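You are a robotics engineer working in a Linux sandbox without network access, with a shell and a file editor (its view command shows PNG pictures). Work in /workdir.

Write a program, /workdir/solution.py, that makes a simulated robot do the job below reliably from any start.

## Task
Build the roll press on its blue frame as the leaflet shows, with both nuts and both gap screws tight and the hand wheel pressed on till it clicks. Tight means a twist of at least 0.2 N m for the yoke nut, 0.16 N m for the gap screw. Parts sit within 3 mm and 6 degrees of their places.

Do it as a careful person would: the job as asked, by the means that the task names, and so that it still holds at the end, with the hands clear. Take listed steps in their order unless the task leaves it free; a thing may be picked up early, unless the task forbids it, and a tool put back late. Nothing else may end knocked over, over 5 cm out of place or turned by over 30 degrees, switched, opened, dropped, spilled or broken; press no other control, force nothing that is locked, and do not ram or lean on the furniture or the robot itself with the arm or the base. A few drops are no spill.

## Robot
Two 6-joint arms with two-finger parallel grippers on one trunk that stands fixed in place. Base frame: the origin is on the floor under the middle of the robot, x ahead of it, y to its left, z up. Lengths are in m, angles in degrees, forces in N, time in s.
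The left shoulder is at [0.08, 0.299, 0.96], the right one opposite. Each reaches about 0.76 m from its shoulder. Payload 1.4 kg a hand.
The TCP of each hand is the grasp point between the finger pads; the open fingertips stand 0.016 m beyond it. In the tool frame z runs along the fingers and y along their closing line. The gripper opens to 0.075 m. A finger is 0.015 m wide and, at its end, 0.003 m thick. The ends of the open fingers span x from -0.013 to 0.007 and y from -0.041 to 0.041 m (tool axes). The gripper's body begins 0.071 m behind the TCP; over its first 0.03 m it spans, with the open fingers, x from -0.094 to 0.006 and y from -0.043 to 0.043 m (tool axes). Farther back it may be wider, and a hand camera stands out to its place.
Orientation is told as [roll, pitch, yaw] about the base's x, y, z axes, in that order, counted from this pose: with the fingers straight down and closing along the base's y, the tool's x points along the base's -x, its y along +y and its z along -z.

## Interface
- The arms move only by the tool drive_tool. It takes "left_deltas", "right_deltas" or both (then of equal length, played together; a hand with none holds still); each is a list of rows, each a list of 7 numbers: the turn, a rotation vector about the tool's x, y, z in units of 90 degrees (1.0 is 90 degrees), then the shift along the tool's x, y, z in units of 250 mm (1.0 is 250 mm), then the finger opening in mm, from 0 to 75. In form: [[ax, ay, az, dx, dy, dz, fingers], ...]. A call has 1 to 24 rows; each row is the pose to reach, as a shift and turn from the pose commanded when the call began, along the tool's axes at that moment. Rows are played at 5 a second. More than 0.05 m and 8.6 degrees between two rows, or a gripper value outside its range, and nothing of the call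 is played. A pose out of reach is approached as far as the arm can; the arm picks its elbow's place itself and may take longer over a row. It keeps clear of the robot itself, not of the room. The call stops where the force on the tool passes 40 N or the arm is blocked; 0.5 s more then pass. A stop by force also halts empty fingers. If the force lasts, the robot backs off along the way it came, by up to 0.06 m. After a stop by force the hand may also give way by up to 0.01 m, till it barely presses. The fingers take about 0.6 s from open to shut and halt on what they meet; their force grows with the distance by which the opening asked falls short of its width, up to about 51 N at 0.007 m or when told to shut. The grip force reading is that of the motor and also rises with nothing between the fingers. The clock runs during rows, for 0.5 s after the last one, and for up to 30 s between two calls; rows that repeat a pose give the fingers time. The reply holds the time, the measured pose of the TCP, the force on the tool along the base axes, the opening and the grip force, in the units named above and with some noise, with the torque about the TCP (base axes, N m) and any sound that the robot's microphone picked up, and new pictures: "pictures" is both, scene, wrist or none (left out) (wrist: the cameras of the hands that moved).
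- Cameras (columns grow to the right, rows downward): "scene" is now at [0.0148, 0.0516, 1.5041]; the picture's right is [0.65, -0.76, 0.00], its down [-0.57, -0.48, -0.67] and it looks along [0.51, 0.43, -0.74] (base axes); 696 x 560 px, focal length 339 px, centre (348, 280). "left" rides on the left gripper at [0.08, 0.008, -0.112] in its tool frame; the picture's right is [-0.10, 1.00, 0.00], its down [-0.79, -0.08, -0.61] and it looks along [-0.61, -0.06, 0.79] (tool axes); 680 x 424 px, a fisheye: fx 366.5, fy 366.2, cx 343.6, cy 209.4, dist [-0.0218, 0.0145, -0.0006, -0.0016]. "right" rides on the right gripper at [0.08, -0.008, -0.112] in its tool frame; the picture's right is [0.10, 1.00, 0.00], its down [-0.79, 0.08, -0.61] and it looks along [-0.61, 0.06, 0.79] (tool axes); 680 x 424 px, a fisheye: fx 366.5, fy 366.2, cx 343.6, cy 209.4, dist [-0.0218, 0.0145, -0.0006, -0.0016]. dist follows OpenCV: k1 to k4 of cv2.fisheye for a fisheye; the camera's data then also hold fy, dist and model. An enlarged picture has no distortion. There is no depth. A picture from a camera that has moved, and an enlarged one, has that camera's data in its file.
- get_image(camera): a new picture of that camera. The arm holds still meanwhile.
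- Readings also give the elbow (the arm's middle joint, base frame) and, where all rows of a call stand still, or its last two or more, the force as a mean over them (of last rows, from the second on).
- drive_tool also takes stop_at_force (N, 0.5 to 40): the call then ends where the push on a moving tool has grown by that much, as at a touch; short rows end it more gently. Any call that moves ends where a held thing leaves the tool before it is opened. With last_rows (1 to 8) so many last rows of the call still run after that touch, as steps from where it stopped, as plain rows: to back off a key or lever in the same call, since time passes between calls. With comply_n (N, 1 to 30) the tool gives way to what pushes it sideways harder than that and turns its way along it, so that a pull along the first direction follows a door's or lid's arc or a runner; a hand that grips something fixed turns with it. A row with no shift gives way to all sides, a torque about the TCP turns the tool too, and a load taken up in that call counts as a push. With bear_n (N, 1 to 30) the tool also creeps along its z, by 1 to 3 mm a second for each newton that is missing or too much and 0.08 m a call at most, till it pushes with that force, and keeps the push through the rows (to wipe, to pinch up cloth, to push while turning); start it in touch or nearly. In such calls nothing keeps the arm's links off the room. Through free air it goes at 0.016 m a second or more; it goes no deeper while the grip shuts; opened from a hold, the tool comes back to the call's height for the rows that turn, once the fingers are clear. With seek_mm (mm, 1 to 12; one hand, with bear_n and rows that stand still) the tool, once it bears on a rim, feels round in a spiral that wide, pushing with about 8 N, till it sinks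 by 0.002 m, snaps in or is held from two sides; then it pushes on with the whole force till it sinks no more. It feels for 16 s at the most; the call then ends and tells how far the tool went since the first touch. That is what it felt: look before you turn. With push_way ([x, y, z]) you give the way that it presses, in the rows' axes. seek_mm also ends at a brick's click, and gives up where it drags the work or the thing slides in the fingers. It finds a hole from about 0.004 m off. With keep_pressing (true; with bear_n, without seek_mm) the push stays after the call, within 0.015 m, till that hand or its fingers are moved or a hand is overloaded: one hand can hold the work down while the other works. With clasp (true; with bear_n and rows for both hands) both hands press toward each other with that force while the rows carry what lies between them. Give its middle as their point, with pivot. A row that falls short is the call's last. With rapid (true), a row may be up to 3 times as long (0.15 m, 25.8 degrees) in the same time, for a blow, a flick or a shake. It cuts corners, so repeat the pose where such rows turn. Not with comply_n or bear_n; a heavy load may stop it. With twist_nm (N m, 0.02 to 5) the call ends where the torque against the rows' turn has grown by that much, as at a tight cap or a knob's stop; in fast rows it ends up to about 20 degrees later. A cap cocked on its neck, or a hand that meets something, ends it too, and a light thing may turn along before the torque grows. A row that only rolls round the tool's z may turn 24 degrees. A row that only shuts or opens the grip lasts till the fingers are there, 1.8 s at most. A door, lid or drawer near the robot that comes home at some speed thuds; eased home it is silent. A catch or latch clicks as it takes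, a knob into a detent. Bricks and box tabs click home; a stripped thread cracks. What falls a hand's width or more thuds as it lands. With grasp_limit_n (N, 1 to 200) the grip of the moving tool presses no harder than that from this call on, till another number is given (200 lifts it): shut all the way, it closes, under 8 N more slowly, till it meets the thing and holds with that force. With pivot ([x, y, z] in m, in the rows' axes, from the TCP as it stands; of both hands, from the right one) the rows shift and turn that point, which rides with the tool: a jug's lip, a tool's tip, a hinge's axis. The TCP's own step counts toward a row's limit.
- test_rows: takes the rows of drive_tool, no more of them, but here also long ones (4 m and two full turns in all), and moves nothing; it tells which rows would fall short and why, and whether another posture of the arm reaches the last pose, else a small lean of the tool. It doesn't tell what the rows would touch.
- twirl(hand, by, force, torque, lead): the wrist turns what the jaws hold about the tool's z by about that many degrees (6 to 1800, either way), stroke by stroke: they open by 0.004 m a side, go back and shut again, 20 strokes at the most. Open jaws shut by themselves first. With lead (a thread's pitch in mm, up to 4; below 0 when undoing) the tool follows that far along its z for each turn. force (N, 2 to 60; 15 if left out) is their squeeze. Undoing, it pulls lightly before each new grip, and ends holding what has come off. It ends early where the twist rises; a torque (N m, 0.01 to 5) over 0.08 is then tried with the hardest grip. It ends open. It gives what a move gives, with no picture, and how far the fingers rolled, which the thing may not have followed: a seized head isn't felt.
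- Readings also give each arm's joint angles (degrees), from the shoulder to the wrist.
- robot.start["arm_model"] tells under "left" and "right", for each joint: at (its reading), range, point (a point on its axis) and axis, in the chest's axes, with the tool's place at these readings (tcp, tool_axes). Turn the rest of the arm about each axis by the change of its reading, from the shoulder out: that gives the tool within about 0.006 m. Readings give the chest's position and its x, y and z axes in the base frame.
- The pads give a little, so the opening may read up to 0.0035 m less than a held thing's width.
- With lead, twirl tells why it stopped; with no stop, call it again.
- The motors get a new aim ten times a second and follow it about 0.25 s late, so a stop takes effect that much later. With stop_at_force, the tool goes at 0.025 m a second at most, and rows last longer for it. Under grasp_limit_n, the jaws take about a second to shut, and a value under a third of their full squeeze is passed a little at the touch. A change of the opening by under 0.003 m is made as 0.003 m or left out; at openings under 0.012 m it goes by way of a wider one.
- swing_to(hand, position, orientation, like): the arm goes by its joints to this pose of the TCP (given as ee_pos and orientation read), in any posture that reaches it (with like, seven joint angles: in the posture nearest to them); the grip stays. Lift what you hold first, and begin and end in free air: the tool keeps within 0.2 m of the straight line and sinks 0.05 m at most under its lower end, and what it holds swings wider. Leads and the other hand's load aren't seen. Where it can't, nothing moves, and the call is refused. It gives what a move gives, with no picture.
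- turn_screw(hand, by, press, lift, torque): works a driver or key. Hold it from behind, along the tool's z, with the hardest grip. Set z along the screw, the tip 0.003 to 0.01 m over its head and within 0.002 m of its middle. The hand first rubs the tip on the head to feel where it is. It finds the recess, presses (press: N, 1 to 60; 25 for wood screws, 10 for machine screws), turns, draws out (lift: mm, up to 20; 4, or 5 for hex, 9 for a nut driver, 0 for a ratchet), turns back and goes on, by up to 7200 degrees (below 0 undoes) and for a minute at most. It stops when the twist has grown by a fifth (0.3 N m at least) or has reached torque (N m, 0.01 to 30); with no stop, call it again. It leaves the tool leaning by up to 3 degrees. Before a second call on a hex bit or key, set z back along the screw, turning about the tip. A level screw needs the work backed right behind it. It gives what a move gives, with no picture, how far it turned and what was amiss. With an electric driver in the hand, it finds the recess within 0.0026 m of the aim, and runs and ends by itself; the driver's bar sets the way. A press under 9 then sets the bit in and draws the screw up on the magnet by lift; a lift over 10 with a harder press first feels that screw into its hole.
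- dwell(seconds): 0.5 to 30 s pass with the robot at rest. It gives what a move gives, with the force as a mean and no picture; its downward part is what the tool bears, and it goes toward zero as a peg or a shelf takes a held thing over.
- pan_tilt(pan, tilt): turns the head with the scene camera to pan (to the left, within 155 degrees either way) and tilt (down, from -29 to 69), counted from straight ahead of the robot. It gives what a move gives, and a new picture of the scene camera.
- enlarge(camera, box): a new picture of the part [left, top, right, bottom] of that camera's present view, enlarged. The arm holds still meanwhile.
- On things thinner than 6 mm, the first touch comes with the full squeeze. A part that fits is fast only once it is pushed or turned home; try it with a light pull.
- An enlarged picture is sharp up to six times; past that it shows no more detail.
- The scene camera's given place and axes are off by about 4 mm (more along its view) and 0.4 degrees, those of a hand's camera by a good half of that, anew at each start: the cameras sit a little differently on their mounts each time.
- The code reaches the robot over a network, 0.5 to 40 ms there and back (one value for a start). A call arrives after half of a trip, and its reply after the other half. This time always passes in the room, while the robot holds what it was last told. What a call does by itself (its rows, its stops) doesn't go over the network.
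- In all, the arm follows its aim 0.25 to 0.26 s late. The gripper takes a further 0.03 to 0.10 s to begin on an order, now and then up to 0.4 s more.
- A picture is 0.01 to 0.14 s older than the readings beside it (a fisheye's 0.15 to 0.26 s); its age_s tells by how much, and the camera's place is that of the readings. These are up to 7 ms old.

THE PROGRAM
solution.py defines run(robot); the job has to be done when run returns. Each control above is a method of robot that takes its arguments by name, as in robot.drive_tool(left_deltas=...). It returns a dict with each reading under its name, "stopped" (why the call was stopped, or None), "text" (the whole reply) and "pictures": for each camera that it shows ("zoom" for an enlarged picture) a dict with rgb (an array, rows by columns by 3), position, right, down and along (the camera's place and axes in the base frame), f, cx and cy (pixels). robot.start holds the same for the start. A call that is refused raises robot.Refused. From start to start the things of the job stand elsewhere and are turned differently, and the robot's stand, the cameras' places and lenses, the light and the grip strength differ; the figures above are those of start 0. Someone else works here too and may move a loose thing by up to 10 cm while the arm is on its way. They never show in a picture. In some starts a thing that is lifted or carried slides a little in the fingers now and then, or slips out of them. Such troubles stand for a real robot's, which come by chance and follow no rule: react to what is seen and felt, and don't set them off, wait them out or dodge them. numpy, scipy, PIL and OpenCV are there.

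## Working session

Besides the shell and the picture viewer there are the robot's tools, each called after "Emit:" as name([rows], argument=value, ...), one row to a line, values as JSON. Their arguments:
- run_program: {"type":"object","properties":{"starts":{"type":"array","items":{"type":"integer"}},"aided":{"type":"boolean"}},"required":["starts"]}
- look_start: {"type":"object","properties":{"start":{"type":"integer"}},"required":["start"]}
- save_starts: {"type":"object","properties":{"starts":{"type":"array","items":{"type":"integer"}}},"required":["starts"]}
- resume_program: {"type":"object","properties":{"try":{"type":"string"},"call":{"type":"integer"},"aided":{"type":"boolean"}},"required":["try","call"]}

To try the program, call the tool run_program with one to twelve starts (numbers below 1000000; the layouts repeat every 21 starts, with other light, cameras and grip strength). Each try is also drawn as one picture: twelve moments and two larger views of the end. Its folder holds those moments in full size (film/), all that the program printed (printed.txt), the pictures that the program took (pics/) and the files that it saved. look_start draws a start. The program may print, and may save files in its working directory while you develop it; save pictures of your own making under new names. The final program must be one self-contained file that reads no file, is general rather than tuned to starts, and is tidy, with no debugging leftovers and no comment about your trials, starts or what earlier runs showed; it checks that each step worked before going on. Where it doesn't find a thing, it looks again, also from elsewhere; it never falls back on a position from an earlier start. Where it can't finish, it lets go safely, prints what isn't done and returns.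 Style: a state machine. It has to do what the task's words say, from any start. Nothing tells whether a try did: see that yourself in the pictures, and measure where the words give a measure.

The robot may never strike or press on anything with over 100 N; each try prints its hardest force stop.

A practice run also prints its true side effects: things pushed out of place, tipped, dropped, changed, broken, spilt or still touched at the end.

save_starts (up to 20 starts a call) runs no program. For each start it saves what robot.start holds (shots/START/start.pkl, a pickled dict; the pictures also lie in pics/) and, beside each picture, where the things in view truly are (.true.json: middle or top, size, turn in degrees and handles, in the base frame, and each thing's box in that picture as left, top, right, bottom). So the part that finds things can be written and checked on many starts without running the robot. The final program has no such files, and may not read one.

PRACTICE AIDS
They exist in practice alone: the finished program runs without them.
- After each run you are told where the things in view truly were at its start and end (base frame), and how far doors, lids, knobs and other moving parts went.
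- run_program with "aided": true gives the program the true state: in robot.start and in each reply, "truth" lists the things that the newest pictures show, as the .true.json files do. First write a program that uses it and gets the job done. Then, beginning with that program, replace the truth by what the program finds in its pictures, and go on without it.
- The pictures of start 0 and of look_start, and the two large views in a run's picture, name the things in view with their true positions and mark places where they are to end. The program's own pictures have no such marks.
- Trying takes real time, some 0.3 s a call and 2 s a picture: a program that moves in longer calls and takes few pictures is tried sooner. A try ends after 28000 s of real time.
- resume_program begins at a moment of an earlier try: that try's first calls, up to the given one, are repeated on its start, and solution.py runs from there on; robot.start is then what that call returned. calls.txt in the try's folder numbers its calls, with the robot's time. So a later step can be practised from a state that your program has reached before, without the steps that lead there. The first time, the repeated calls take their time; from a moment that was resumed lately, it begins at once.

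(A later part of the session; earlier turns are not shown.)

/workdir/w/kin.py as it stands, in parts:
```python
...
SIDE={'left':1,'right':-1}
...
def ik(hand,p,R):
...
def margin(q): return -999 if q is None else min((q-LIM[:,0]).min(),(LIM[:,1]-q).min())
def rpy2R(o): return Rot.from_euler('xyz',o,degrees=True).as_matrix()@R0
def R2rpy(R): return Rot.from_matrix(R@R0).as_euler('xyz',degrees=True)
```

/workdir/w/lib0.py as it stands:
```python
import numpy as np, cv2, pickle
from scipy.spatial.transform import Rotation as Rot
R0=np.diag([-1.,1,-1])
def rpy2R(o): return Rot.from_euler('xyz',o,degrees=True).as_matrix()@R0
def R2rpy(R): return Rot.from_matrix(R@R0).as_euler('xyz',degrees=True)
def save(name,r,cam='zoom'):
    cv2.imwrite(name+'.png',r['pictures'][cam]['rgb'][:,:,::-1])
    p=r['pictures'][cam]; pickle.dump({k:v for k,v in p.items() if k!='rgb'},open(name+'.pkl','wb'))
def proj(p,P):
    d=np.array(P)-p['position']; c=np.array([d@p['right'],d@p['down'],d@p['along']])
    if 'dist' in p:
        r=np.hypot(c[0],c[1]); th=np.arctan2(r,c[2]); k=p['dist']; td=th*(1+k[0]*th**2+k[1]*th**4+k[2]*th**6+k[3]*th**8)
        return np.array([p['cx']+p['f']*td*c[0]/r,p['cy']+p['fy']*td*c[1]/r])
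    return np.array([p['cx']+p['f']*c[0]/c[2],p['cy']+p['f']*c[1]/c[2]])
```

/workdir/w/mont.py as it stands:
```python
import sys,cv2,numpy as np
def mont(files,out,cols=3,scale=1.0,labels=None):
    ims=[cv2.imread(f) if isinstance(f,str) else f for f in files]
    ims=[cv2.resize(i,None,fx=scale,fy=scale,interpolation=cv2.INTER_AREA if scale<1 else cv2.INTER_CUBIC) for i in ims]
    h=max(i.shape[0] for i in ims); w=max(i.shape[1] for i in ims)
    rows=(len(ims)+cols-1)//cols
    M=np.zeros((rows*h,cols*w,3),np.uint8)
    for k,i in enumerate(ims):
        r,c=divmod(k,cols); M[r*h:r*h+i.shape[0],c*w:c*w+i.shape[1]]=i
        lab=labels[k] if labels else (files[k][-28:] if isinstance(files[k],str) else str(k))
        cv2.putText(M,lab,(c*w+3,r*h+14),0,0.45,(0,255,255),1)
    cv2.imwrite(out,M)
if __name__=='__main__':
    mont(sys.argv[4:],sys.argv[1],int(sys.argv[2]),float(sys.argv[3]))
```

View /workdir/w/leaf.png

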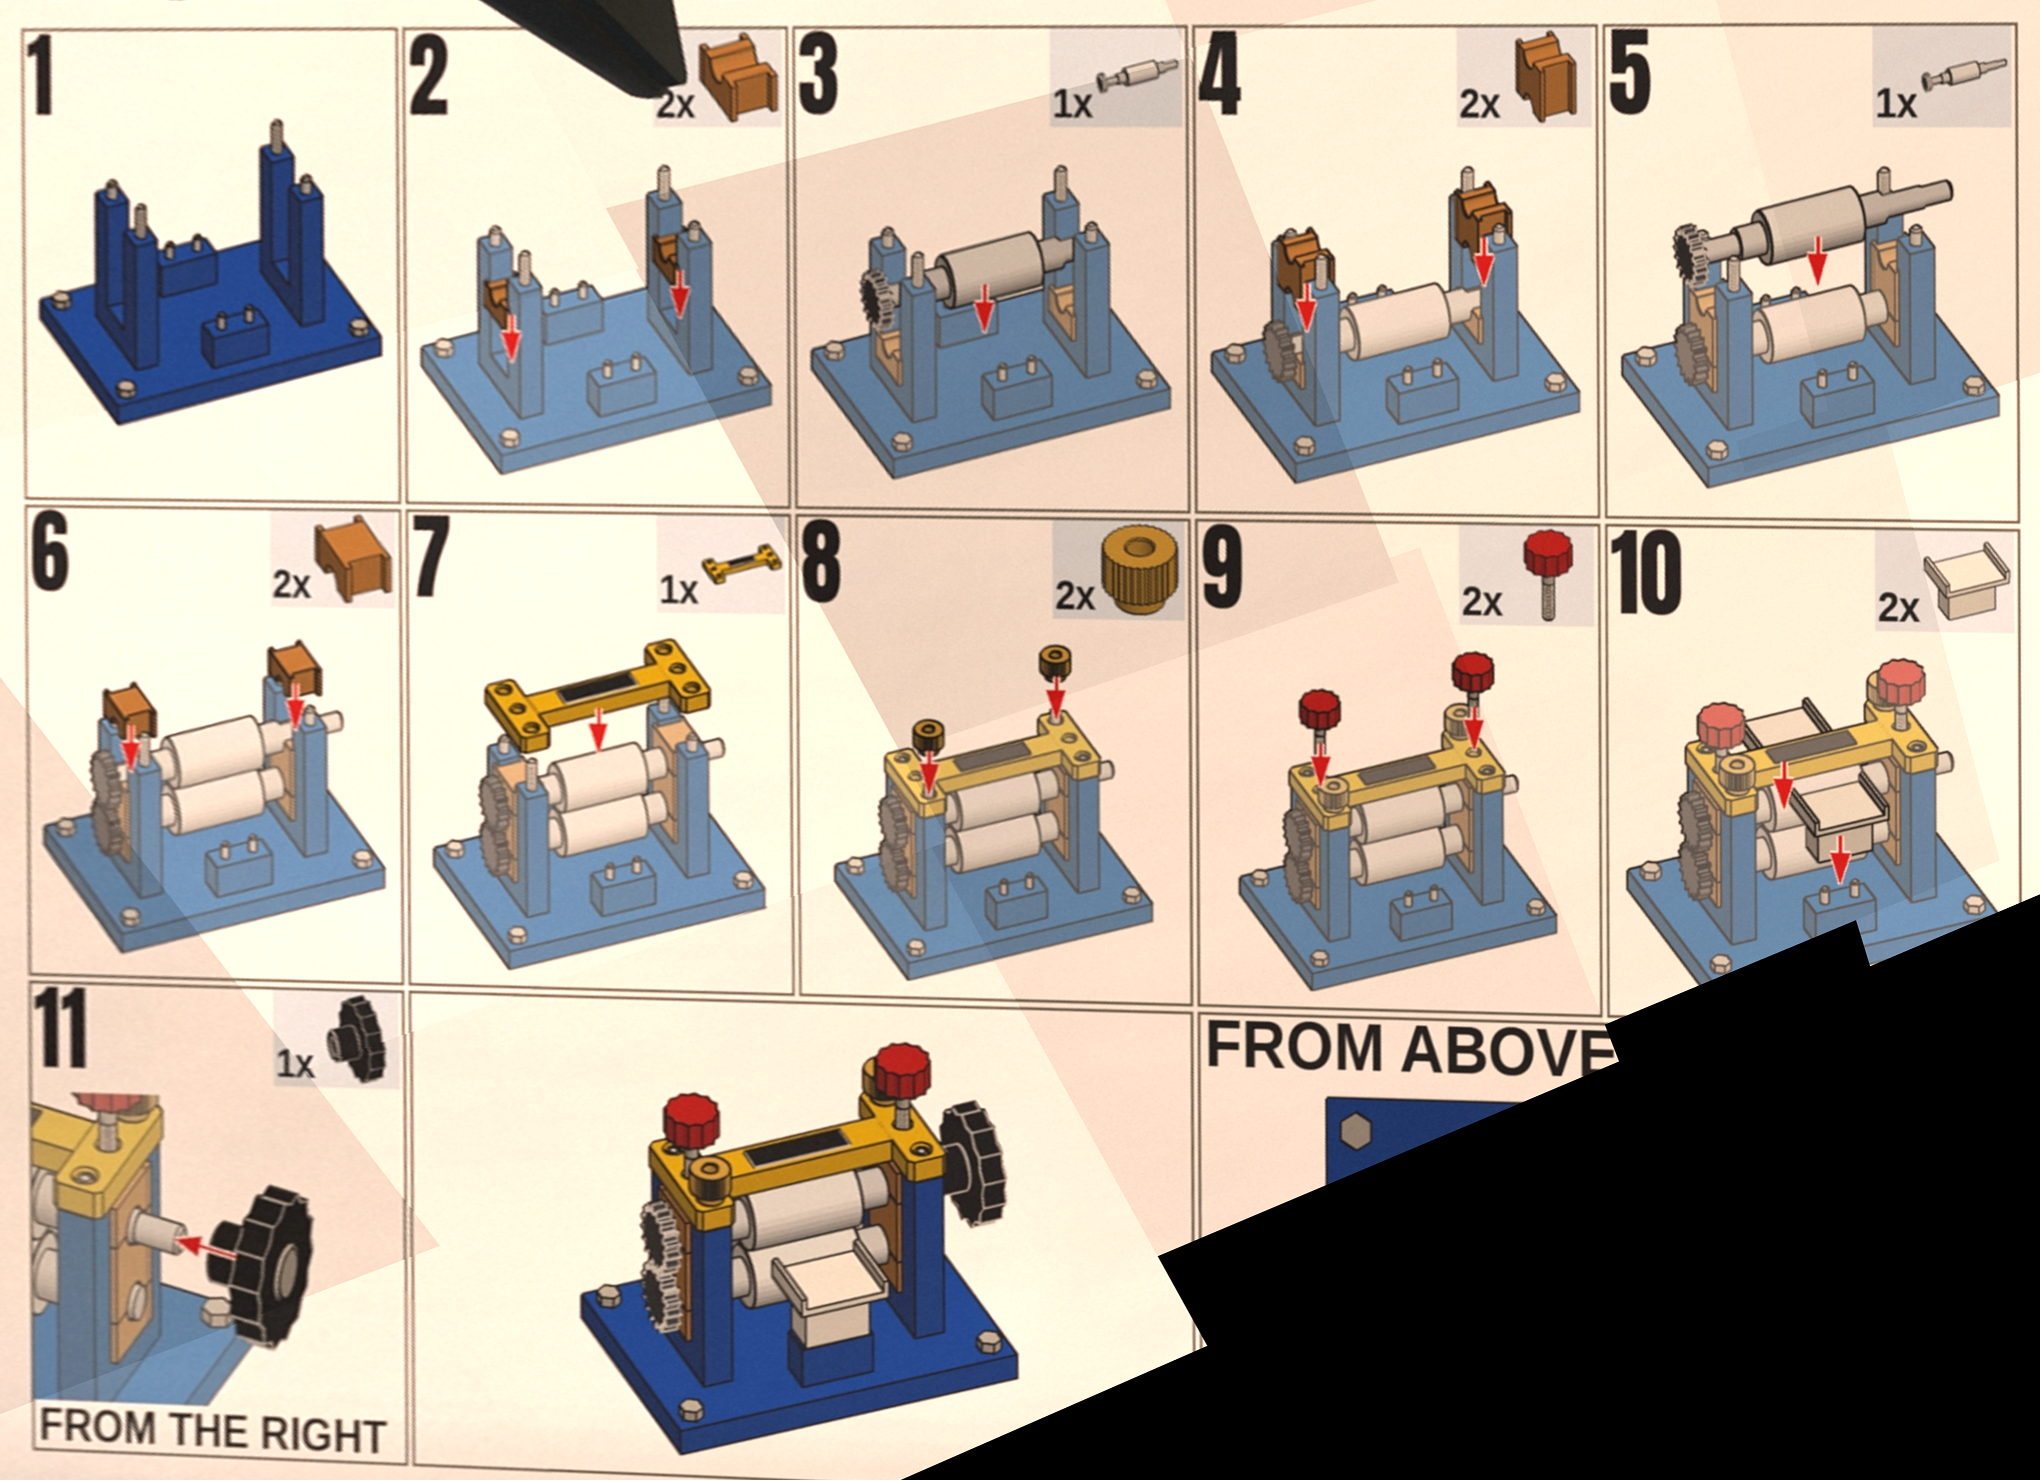

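View /workdir/runs/007_start1/film.png

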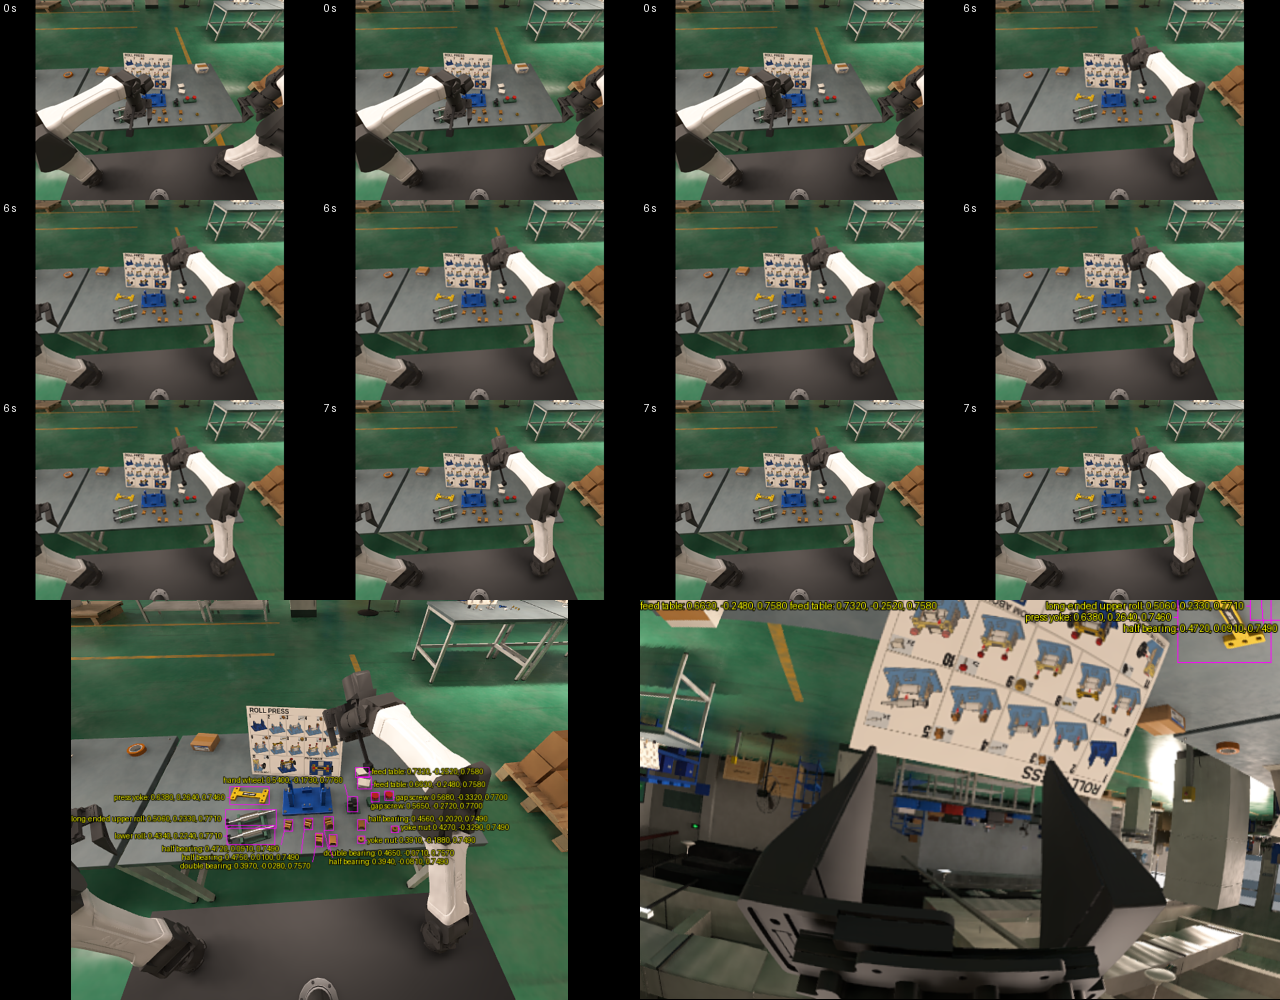

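```bash
cd /workdir
cat w/lib0.py w/kin.py > solution.py; cat >> solution.py <<'E'
import json
def campose(hand):
    s=SIDE[hand]
    r=np.array([-0.10*s,1,0]);a=np.array([-.61,-.06*s,.79]);a/=np.linalg.norm(a);r=r-a*(a@r);r/=np.linalg.norm(r)
    return np.array([.08,.008*s,-.112]),np.array([r,np.cross(a,r),a]).T
def view(robot,hand,P,az,el,dist,name,half=50,tiles=None):
    P=np.array(P); d=np.array([np.cos(np.radians(el))*np.cos(np.radians(az)),np.cos(np.radians(el))*np.sin(np.radians(az)),-np.sin(np.radians(el))])
    C=P-d*dist
    for off in [20,15,10,24,5]:
        tilt=90-(el-off)-37.6
        R=rpy2R([0,-tilt,az]); p=C-R@campose(hand)[0]+[0,0,.012]
        q,dd=ik(hand,p,R)
        if margin(q)>3 and dd<.508 and p[2]>0.85: break
    else:
        print('skip',name); return
    try: robot.swing_to(hand=hand,position=list(p),orientation=list(R2rpy(R)))
    except robot.Refused as e: print(name,e); return
    r=robot.dwell(seconds=1.5)
    r=robot.get_image(camera=hand); save(name+'_f',r,hand)
    pic=r['pictures'][hand]
    for k,(Q,half) in enumerate(tiles or [(P,half)]):
        u=proj(pic,Q); u=np.clip(u,[half,half],[680-half,424-half])
        r=robot.enlarge(camera=hand,box=[int(u[0]-half),int(u[1]-half),int(u[0]+half),int(u[1]+half)]); save(name+'_%d'%k,r)
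        pickle.dump(r.get('truth'),open(name+'_truth.pkl','wb'))
def run(robot):
    r=robot.swing_to(hand='left',position=[0.25,0.5,1.02],orientation=[0,0,30])
    r=robot.pan_tilt(pan=0,tilt=52); pic=r['pictures']['scene']
    k=0
    for x in [.45,.64]:
      for y in [.24,0,-.24]:
        u=proj(pic,[x,y,.77]); r=robot.enlarge(camera='scene',box=[int(u[0]-58),int(u[1]-46),int(u[0]+58),int(u[1]+47)]); save('s%d'%k,r); k+=1
    R='right'
    view(robot,R,[.465,-.071,.757],10,70,.26,'db',tiles=[([.465,-.071,.757],50),([.397,-.028,.757],50),([.394,-.081,.749],50),([.475,.01,.749],50)])
    view(robot,R,[.465,-.071,.757],75,45,.30,'db2',tiles=[([.465,-.071,.757],45),([.397,-.028,.757],45),([.394,-.081,.749],45),([.475,.01,.749],45)])
    view(robot,R,[.54,-.173,.776],40,45,.28,'hw',half=70)
    view(robot,R,[.54,-.173,.776],-30,45,.28,'hw2',half=70)
    view(robot,R,[.565,-.3,.77],0,35,.3,'gs',half=80)
    view(robot,R,[.427,-.329,.749],0,50,.26,'yn',half=45)
    view(robot,R,[.69,-.25,.758],0,40,.3,'ft',half=90)
    view(robot,R,[.69,-.25,.758],35,40,.3,'ft2',half=90)
    view(robot,R,[.62,-.02,.8],0,50,.32,'fr0',half=130)
    view(robot,R,[.62,-.02,.8],55,40,.32,'fr1',half=130)
    r=robot.swing_to(hand='right',position=[0.25,-0.5,1.02],orientation=[0,0,-30])
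    R='left'
    view(robot,R,[.62,-.02,.8],-50,40,.32,'fr2',half=130)
    view(robot,R,[.638,.264,.746],-10,50,.28,'yk',half=120)
    view(robot,R,[.47,.23,.77],15,75,.26,'rl',tiles=[([.47,.23,.77],150),([.455,.30,.77],80),([.49,.15,.77],80)])
    view(robot,R,[.47,.23,.77],-50,45,.28,'rl2',tiles=[([.47,.23,.77],150),([.455,.30,.77],80),([.49,.15,.77],80)])
    view(robot,R,[.49,.15,.77],40,45,.28,'rl3',tiles=[([.49,.15,.77],80)])
E
```

```text
(no output)
```

Emit:
run_program(starts=[1], aided=true)

```text
start 1: the program ran to its end; ended at 51 s after 75 calls; force stops 0; side effects: none; picture: runs/008_start1/film.png
truly, at the start (base frame, m): lower roll middle [0.434, 0.224, 0.771], turned 15.0 degrees; long-ended upper roll middle [0.506, 0.233, 0.771], turned 15.0 degrees; press yoke middle [0.638, 0.264, 0.746], turned -101.0 degrees; half bearing middle [0.472, 0.091, 0.749], turned -104.0 degrees; double bearing middle [0.465, -0.071, 0.757], turned -78.0 degrees; half bearing middle [0.394, -0.081, 0.749], turned -93.0 degrees; feed table middle [0.732, -0.252, 0.758], turned -81.0 degrees; half bearing middle [0.475, 0.01, 0.749], turned -109.0 degrees; double bearing middle [0.397, -0.028, 0.757], turned -98.0 degrees; half bearing middle [0.456, -0.202, 0.749], turned -96.0 degrees; feed table middle [0.663, -0.248, 0.758], turned -111.0 degrees; yoke nut middle [0.391, -0.188, 0.749], turned -104.0 degrees; gap screw middle [0.565, -0.272, 0.77], turned -87.0 degrees; yoke nut middle [0.427, -0.329, 0.749], turned -60.0 degrees; gap screw middle [0.568, -0.332, 0.77], turned -87.0 degrees; hand wheel middle [0.54, -0.173, 0.776], turned -1.0 degrees
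truly, at the end (base frame, m): lower roll middle [0.434, 0.224, 0.771], turned 15.0 degrees; long-ended upper roll middle [0.506, 0.233, 0.771], turned 15.0 degrees; press yoke middle [0.638, 0.264, 0.746], turned -101.0 degrees; half bearing middle [0.472, 0.091, 0.749], turned -104.0 degrees; double bearing middle [0.465, -0.071, 0.757], turned -78.0 degrees; half bearing middle [0.394, -0.081, 0.749], turned -93.0 degrees; feed table middle [0.732, -0.252, 0.758], turned -81.0 degrees; half bearing middle [0.475, 0.01, 0.749], turned -109.0 degrees; double bearing middle [0.397, -0.028, 0.757], turned -98.0 degrees; half bearing middle [0.456, -0.202, 0.749], turned -96.0 degrees; feed table middle [0.663, -0.248, 0.758], turned -111.0 degrees; yoke nut middle [0.391, -0.188, 0.749], turned -104.0 degrees; gap screw middle [0.565, -0.272, 0.77], turned -87.0 degrees; yoke nut middle [0.427, -0.329, 0.749], turned -60.0 degrees; gap screw middle [0.568, -0.332, 0.77], turned -87.0 degrees; hand wheel middle [0.54, -0.173, 0.776], turned -1.0 degrees
skip fr0
```

```bash
cd /workdir; python3 w/mont.py w/m1.png 3 1 runs/008_start1/s{3,4,5,0,1,2}.png
```

```text
(no output)
```

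View /workdir/w/m1.png

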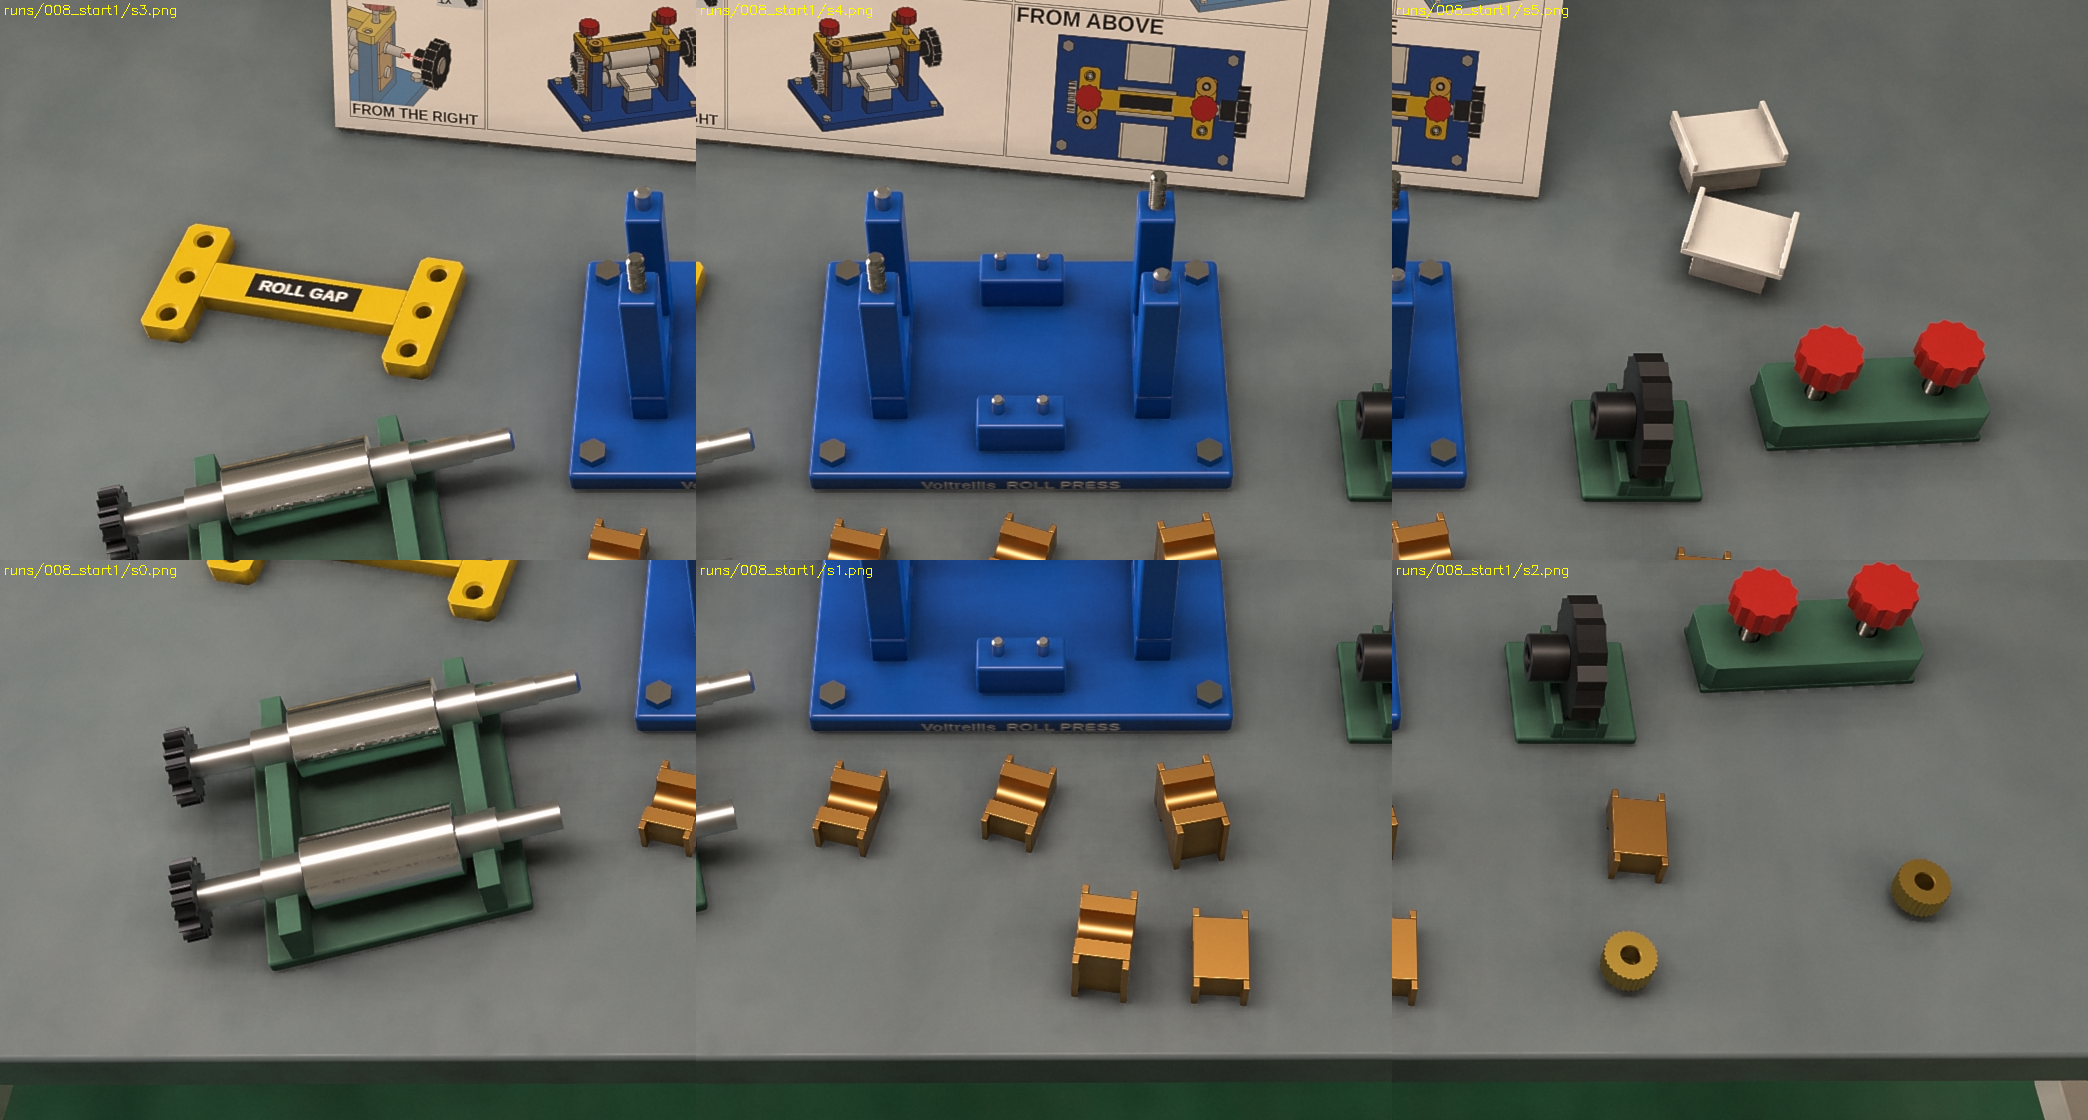

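```bash
cd /workdir; cat > w/mr.py <<'E'
import sys,cv2
sys.path.insert(0,'w')
from mont import mont
d=sys.argv[1]; names=sys.argv[4:]
mont([cv2.imread(f'{d}/{n}.png')[::-1,::-1].copy() for n in names],'w/m1.png',int(sys.argv[2]),float(sys.argv[3]),names)
E
python3 w/mr.py runs/008_start1 4 0.7 db_0 db_2 db_3 db2_0 db2_1 db2_2 db2_3 yn_0 hw_0 hw2_0 gs_0 ft_0
```

```text
(no output)
```

View /workdir/w/m1.png

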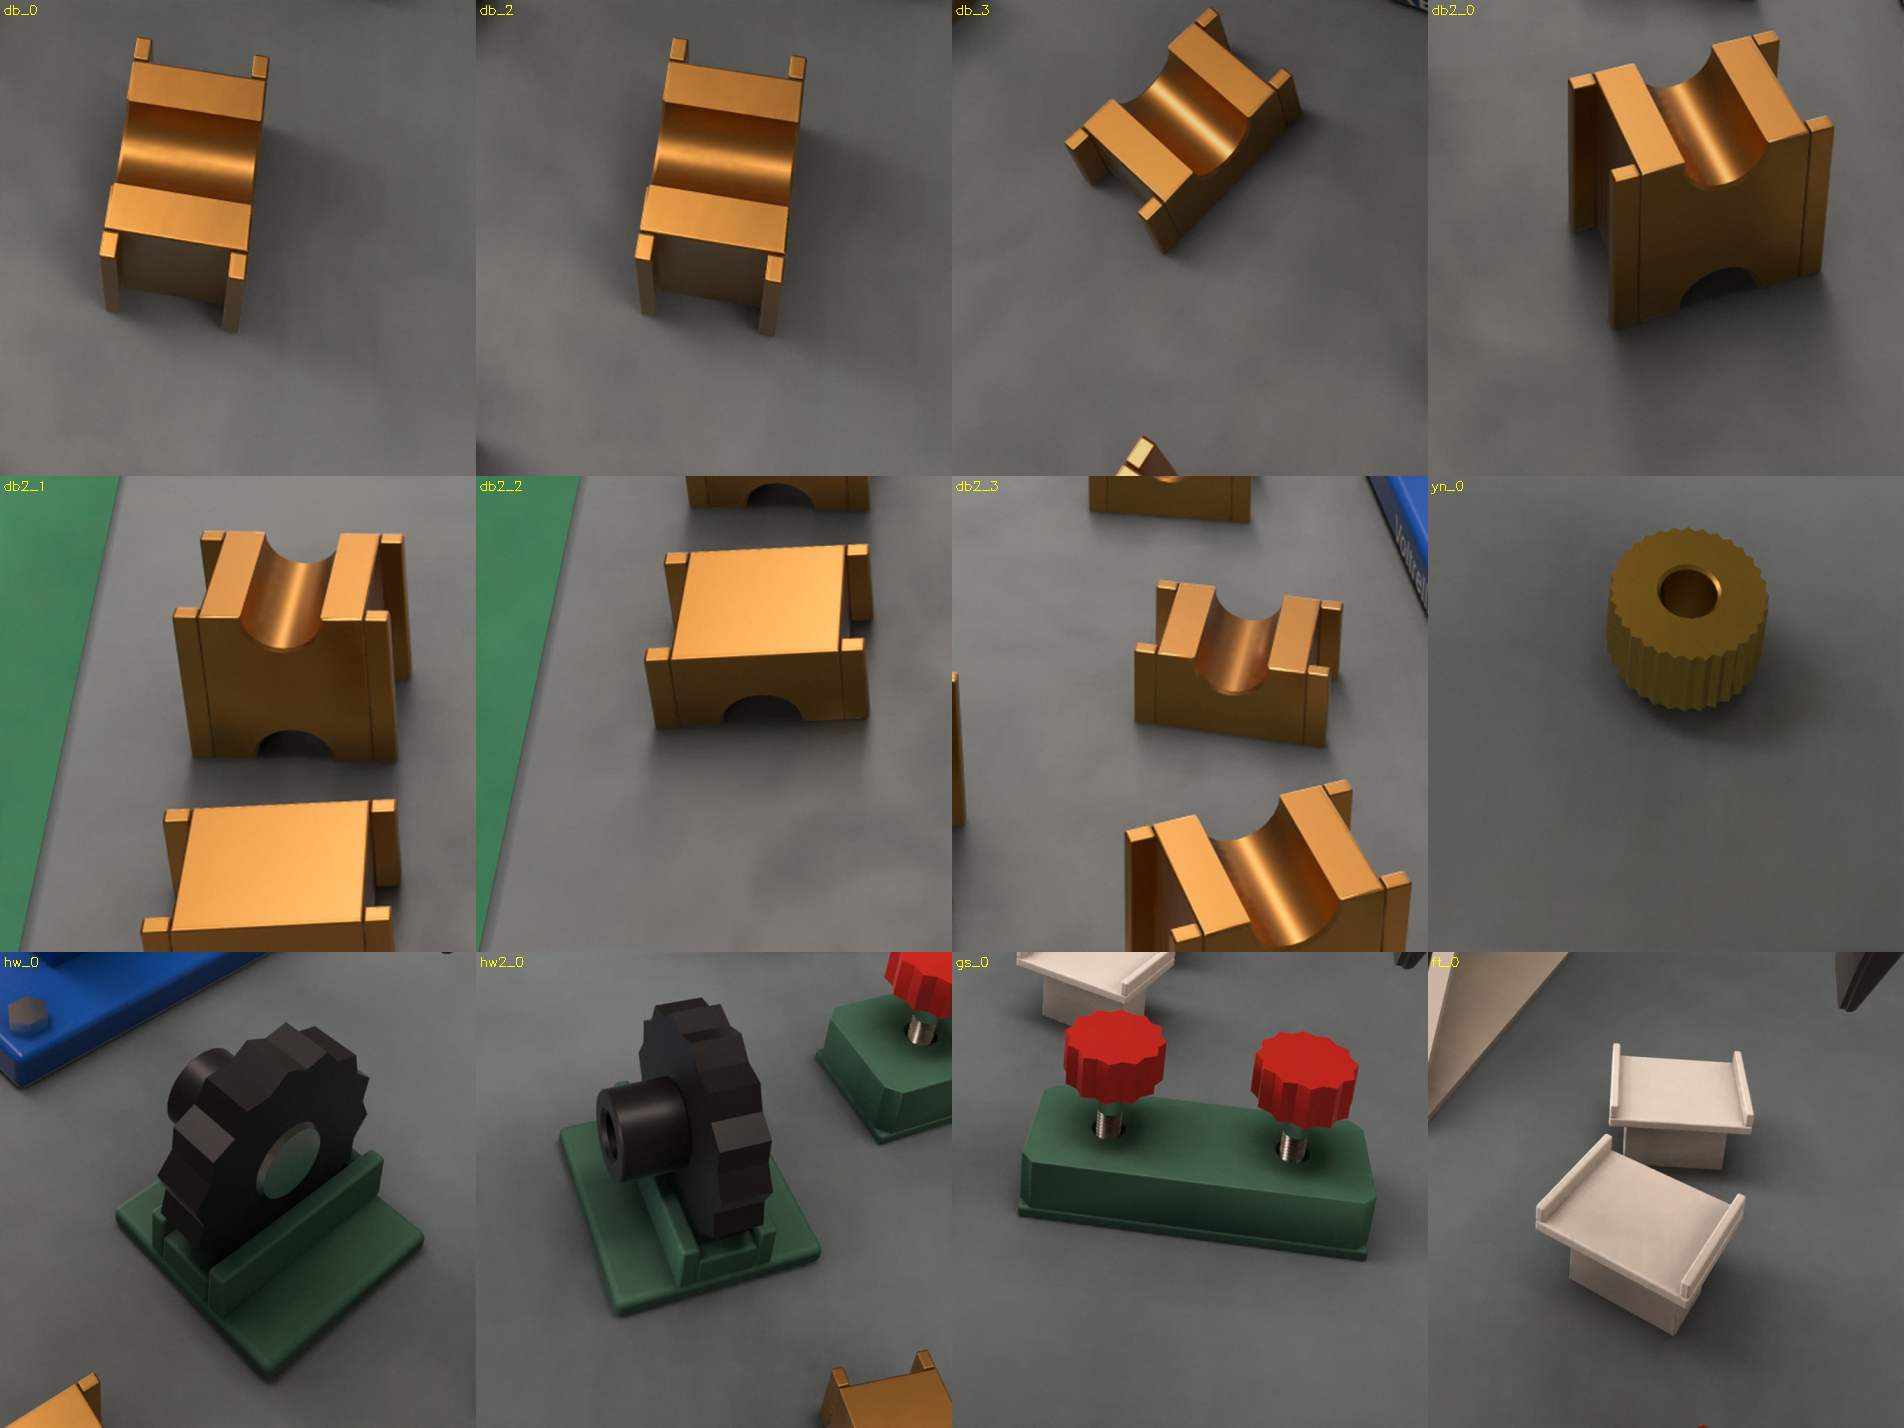

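```bash
cd /workdir; python3 w/mr.py runs/008_start1 3 0.85 fr1_0 fr2_0 yk_0 rl_0 rl2_1 rl3_0
```

```text
(no output)
```

View /workdir/w/m1.png

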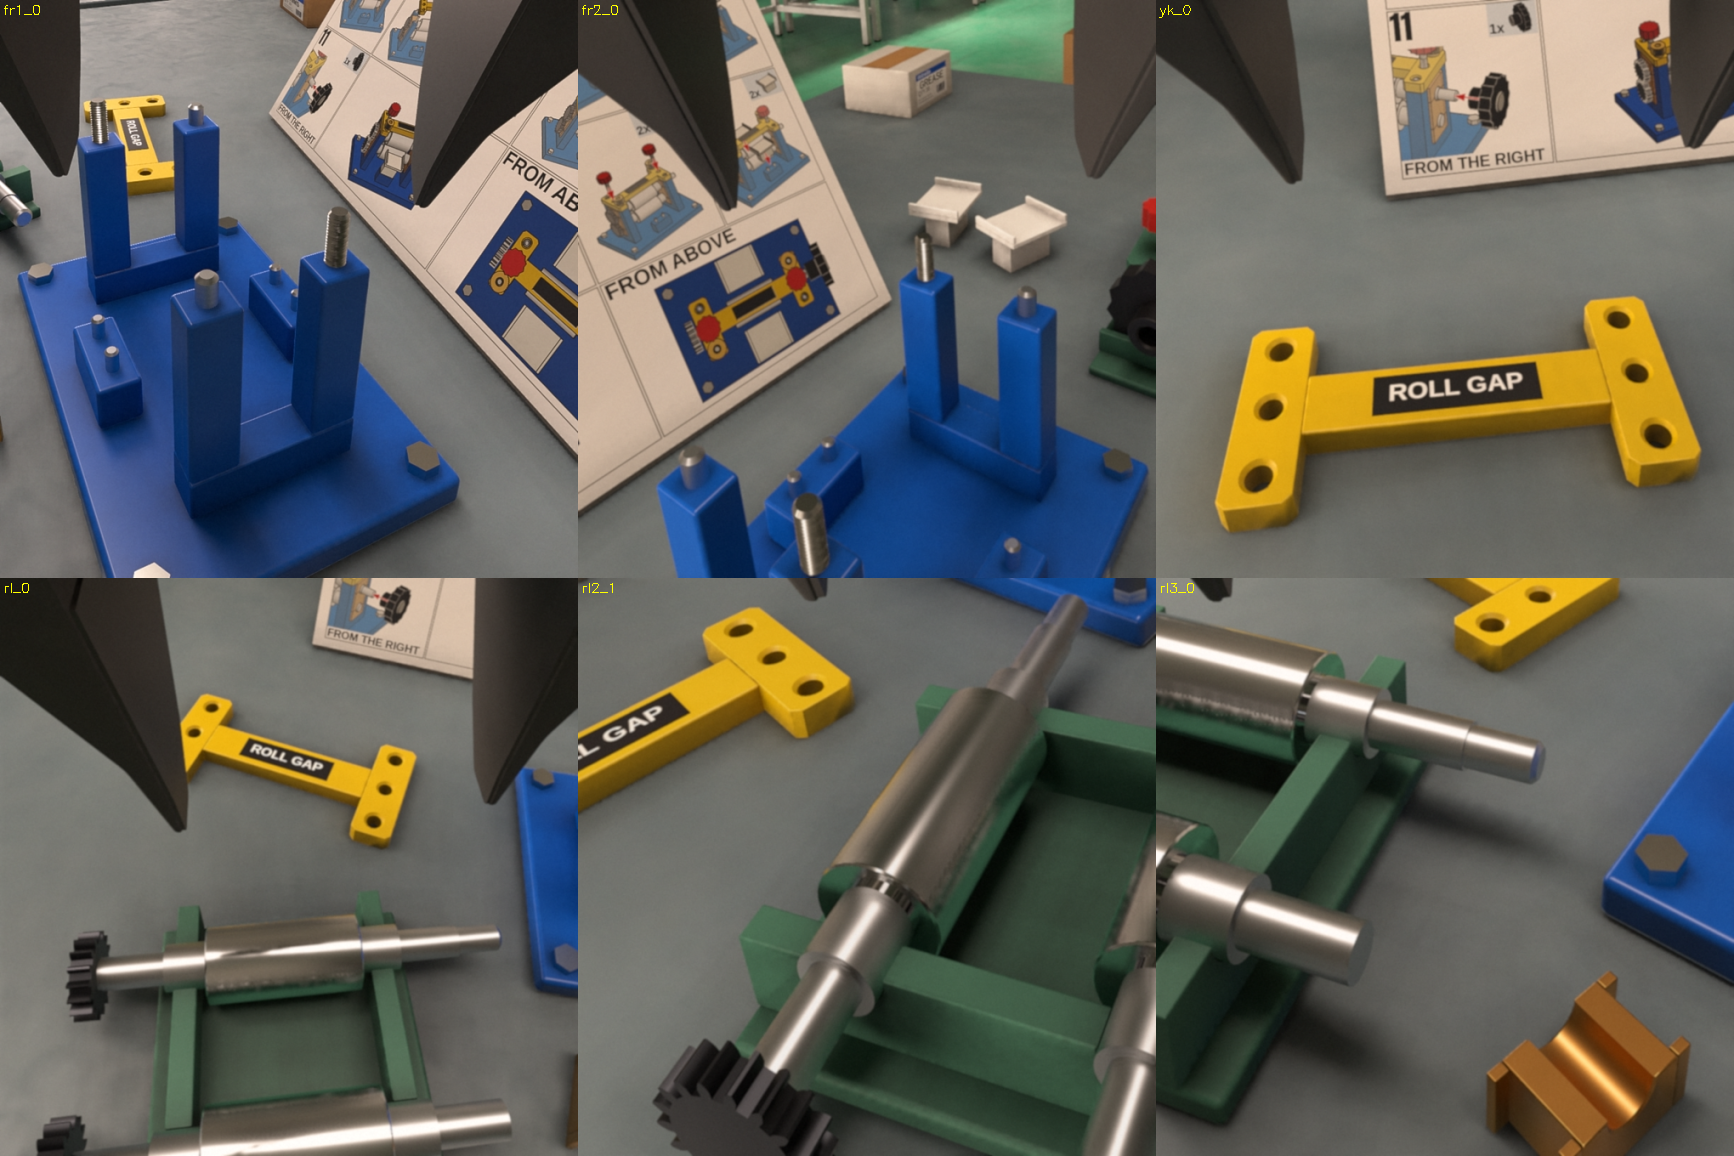

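```bash
cd /workdir; ls -l --time-style=full-iso runs/008_start1/ | awk '{print $7,$9}' | sort | sed -n '2,4p;$p'; ls -l --time-style=full-iso runs/008_start1/pics | awk '{print $7,$9}' | sort | sed -n '2,4p;$p'; python3 - <<'E'
import pickle,numpy as np
np.set_printoptions(precision=1,suppress=True)
def ray(p,u,v): return p['along']+p['right']*(u-p['cx'])/p['f']+p['down']*(v-p['cy'])/p['f']
def at(p,u,v,ax,val):
    d=ray(p,u,v); return (p['position']+d*(val-p['position'][ax])/d[ax])*1000
p=pickle.load(open('runs/008_start1/s4.pkl','rb'))
A=at(p,114,489,2,.74);B=at(p,536,489,2,.74);print(A,B)
t=at(p,114,473,0,A[0]/1000);print('top',t); zt=t[2]/1000
C=at(p,134,262,2,zt);D=at(p,520,262,2,zt);print(C,D)
c=(A+B+C+D)/4;c[2]=740;print('c',c)
for n,u,v in [('postL fl',177,417),('postL fr',212,417),('postR fl',439,417),('postR fr',474,417),('blk fl',281,450),('blk fr',370,450),('rblk fl',284,306),('bolt',137,458),('bolt',513,458),('bolt',151,278)]: print(n,at(p,u,v,2,zt)-c)
x=at(p,177,417,2,zt)[0]/1000
for n,u,v in [('sill',177,398),('post top',165,304),('post top r',201,304)]: print(n,at(p,u,v,0,x)-c)
z=at(p,165,304,0,x)[2]/1000
for n,u,v in [('post top rear',167,273),('rear post f',170,220),('rear post r',170,192),('stud base',181,289)]: print(n,at(p,u,v,2,z)-c)
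xs=at(p,181,289,2,z)[0]/1000
for n,u,v in [('stud top',180,258),('pin top',466,274)]: print(n,at(p,u,v,0,xs)-c)
x=at(p,281,450,2,zt)[0]/1000; z=at(p,281,425,0,x)[2]/1000; print('blk top',z,at(p,282,396,2,z)-c,at(p,302,412,2,z)-c,at(p,347,412,2,z)-c)
print('pin top',at(p,302,400,0,at(p,302,412,2,z)[0]/1000)-c)
E
```

```text
00:00:00.000000000 calls.txt
00:00:00.000000000 film.png
05:39:41.834103085 solution.py
05:42:00.264896395 film
00:00:00.000000000 000_left.json
00:00:00.000000000 000_left.png
00:00:00.000000000 000_right.json
00:00:00.000000000 083_zoom.png
[530.4 119.2 740. ] [530.4 -90.8 740. ]
top [530.4 117.7 754.2]
[666.8 118.  754.2] [666.7 -89.6 754.2]
c [598.6  14.2 740. ]
postL fl [-34.3  74.6  14.2]
postL fr [-34.3  57.   14.2]
postR fl [-34.4 -57.2  14.2]
postR fr [-34.4 -74.8  14.2]
blk fl [-54.5  21.8  14.2]
blk fr [-54.5 -22.4  14.2]
rblk fl [37.7 22.4 14.2]
bolt [-59.2  92.9  14.2]
bolt [-59.3 -93.1  14.2]
bolt [57.  93.9 14.2]
sill [-34.3  73.3  30.4]
post top [-34.3  73.3 104.1]
post top r [-34.3  56.6 104.1]
post top rear [-15.5  73.5 104.1]
rear post f [ 17.9  74.2 104.1]
rear post r [ 36.3  75.3 104.1]
stud base [-25.3  66.4 104.1]
stud top [-25.3  65.2 126.3]
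pin top [-25.3 -66.3 114.9]
blk top 0.7756097079138713 [-36.9  21.   35.6] [-46.7  11.   35.6] [-46.7 -11.   35.6]
pin top [-46.7  10.8  45.5]
```

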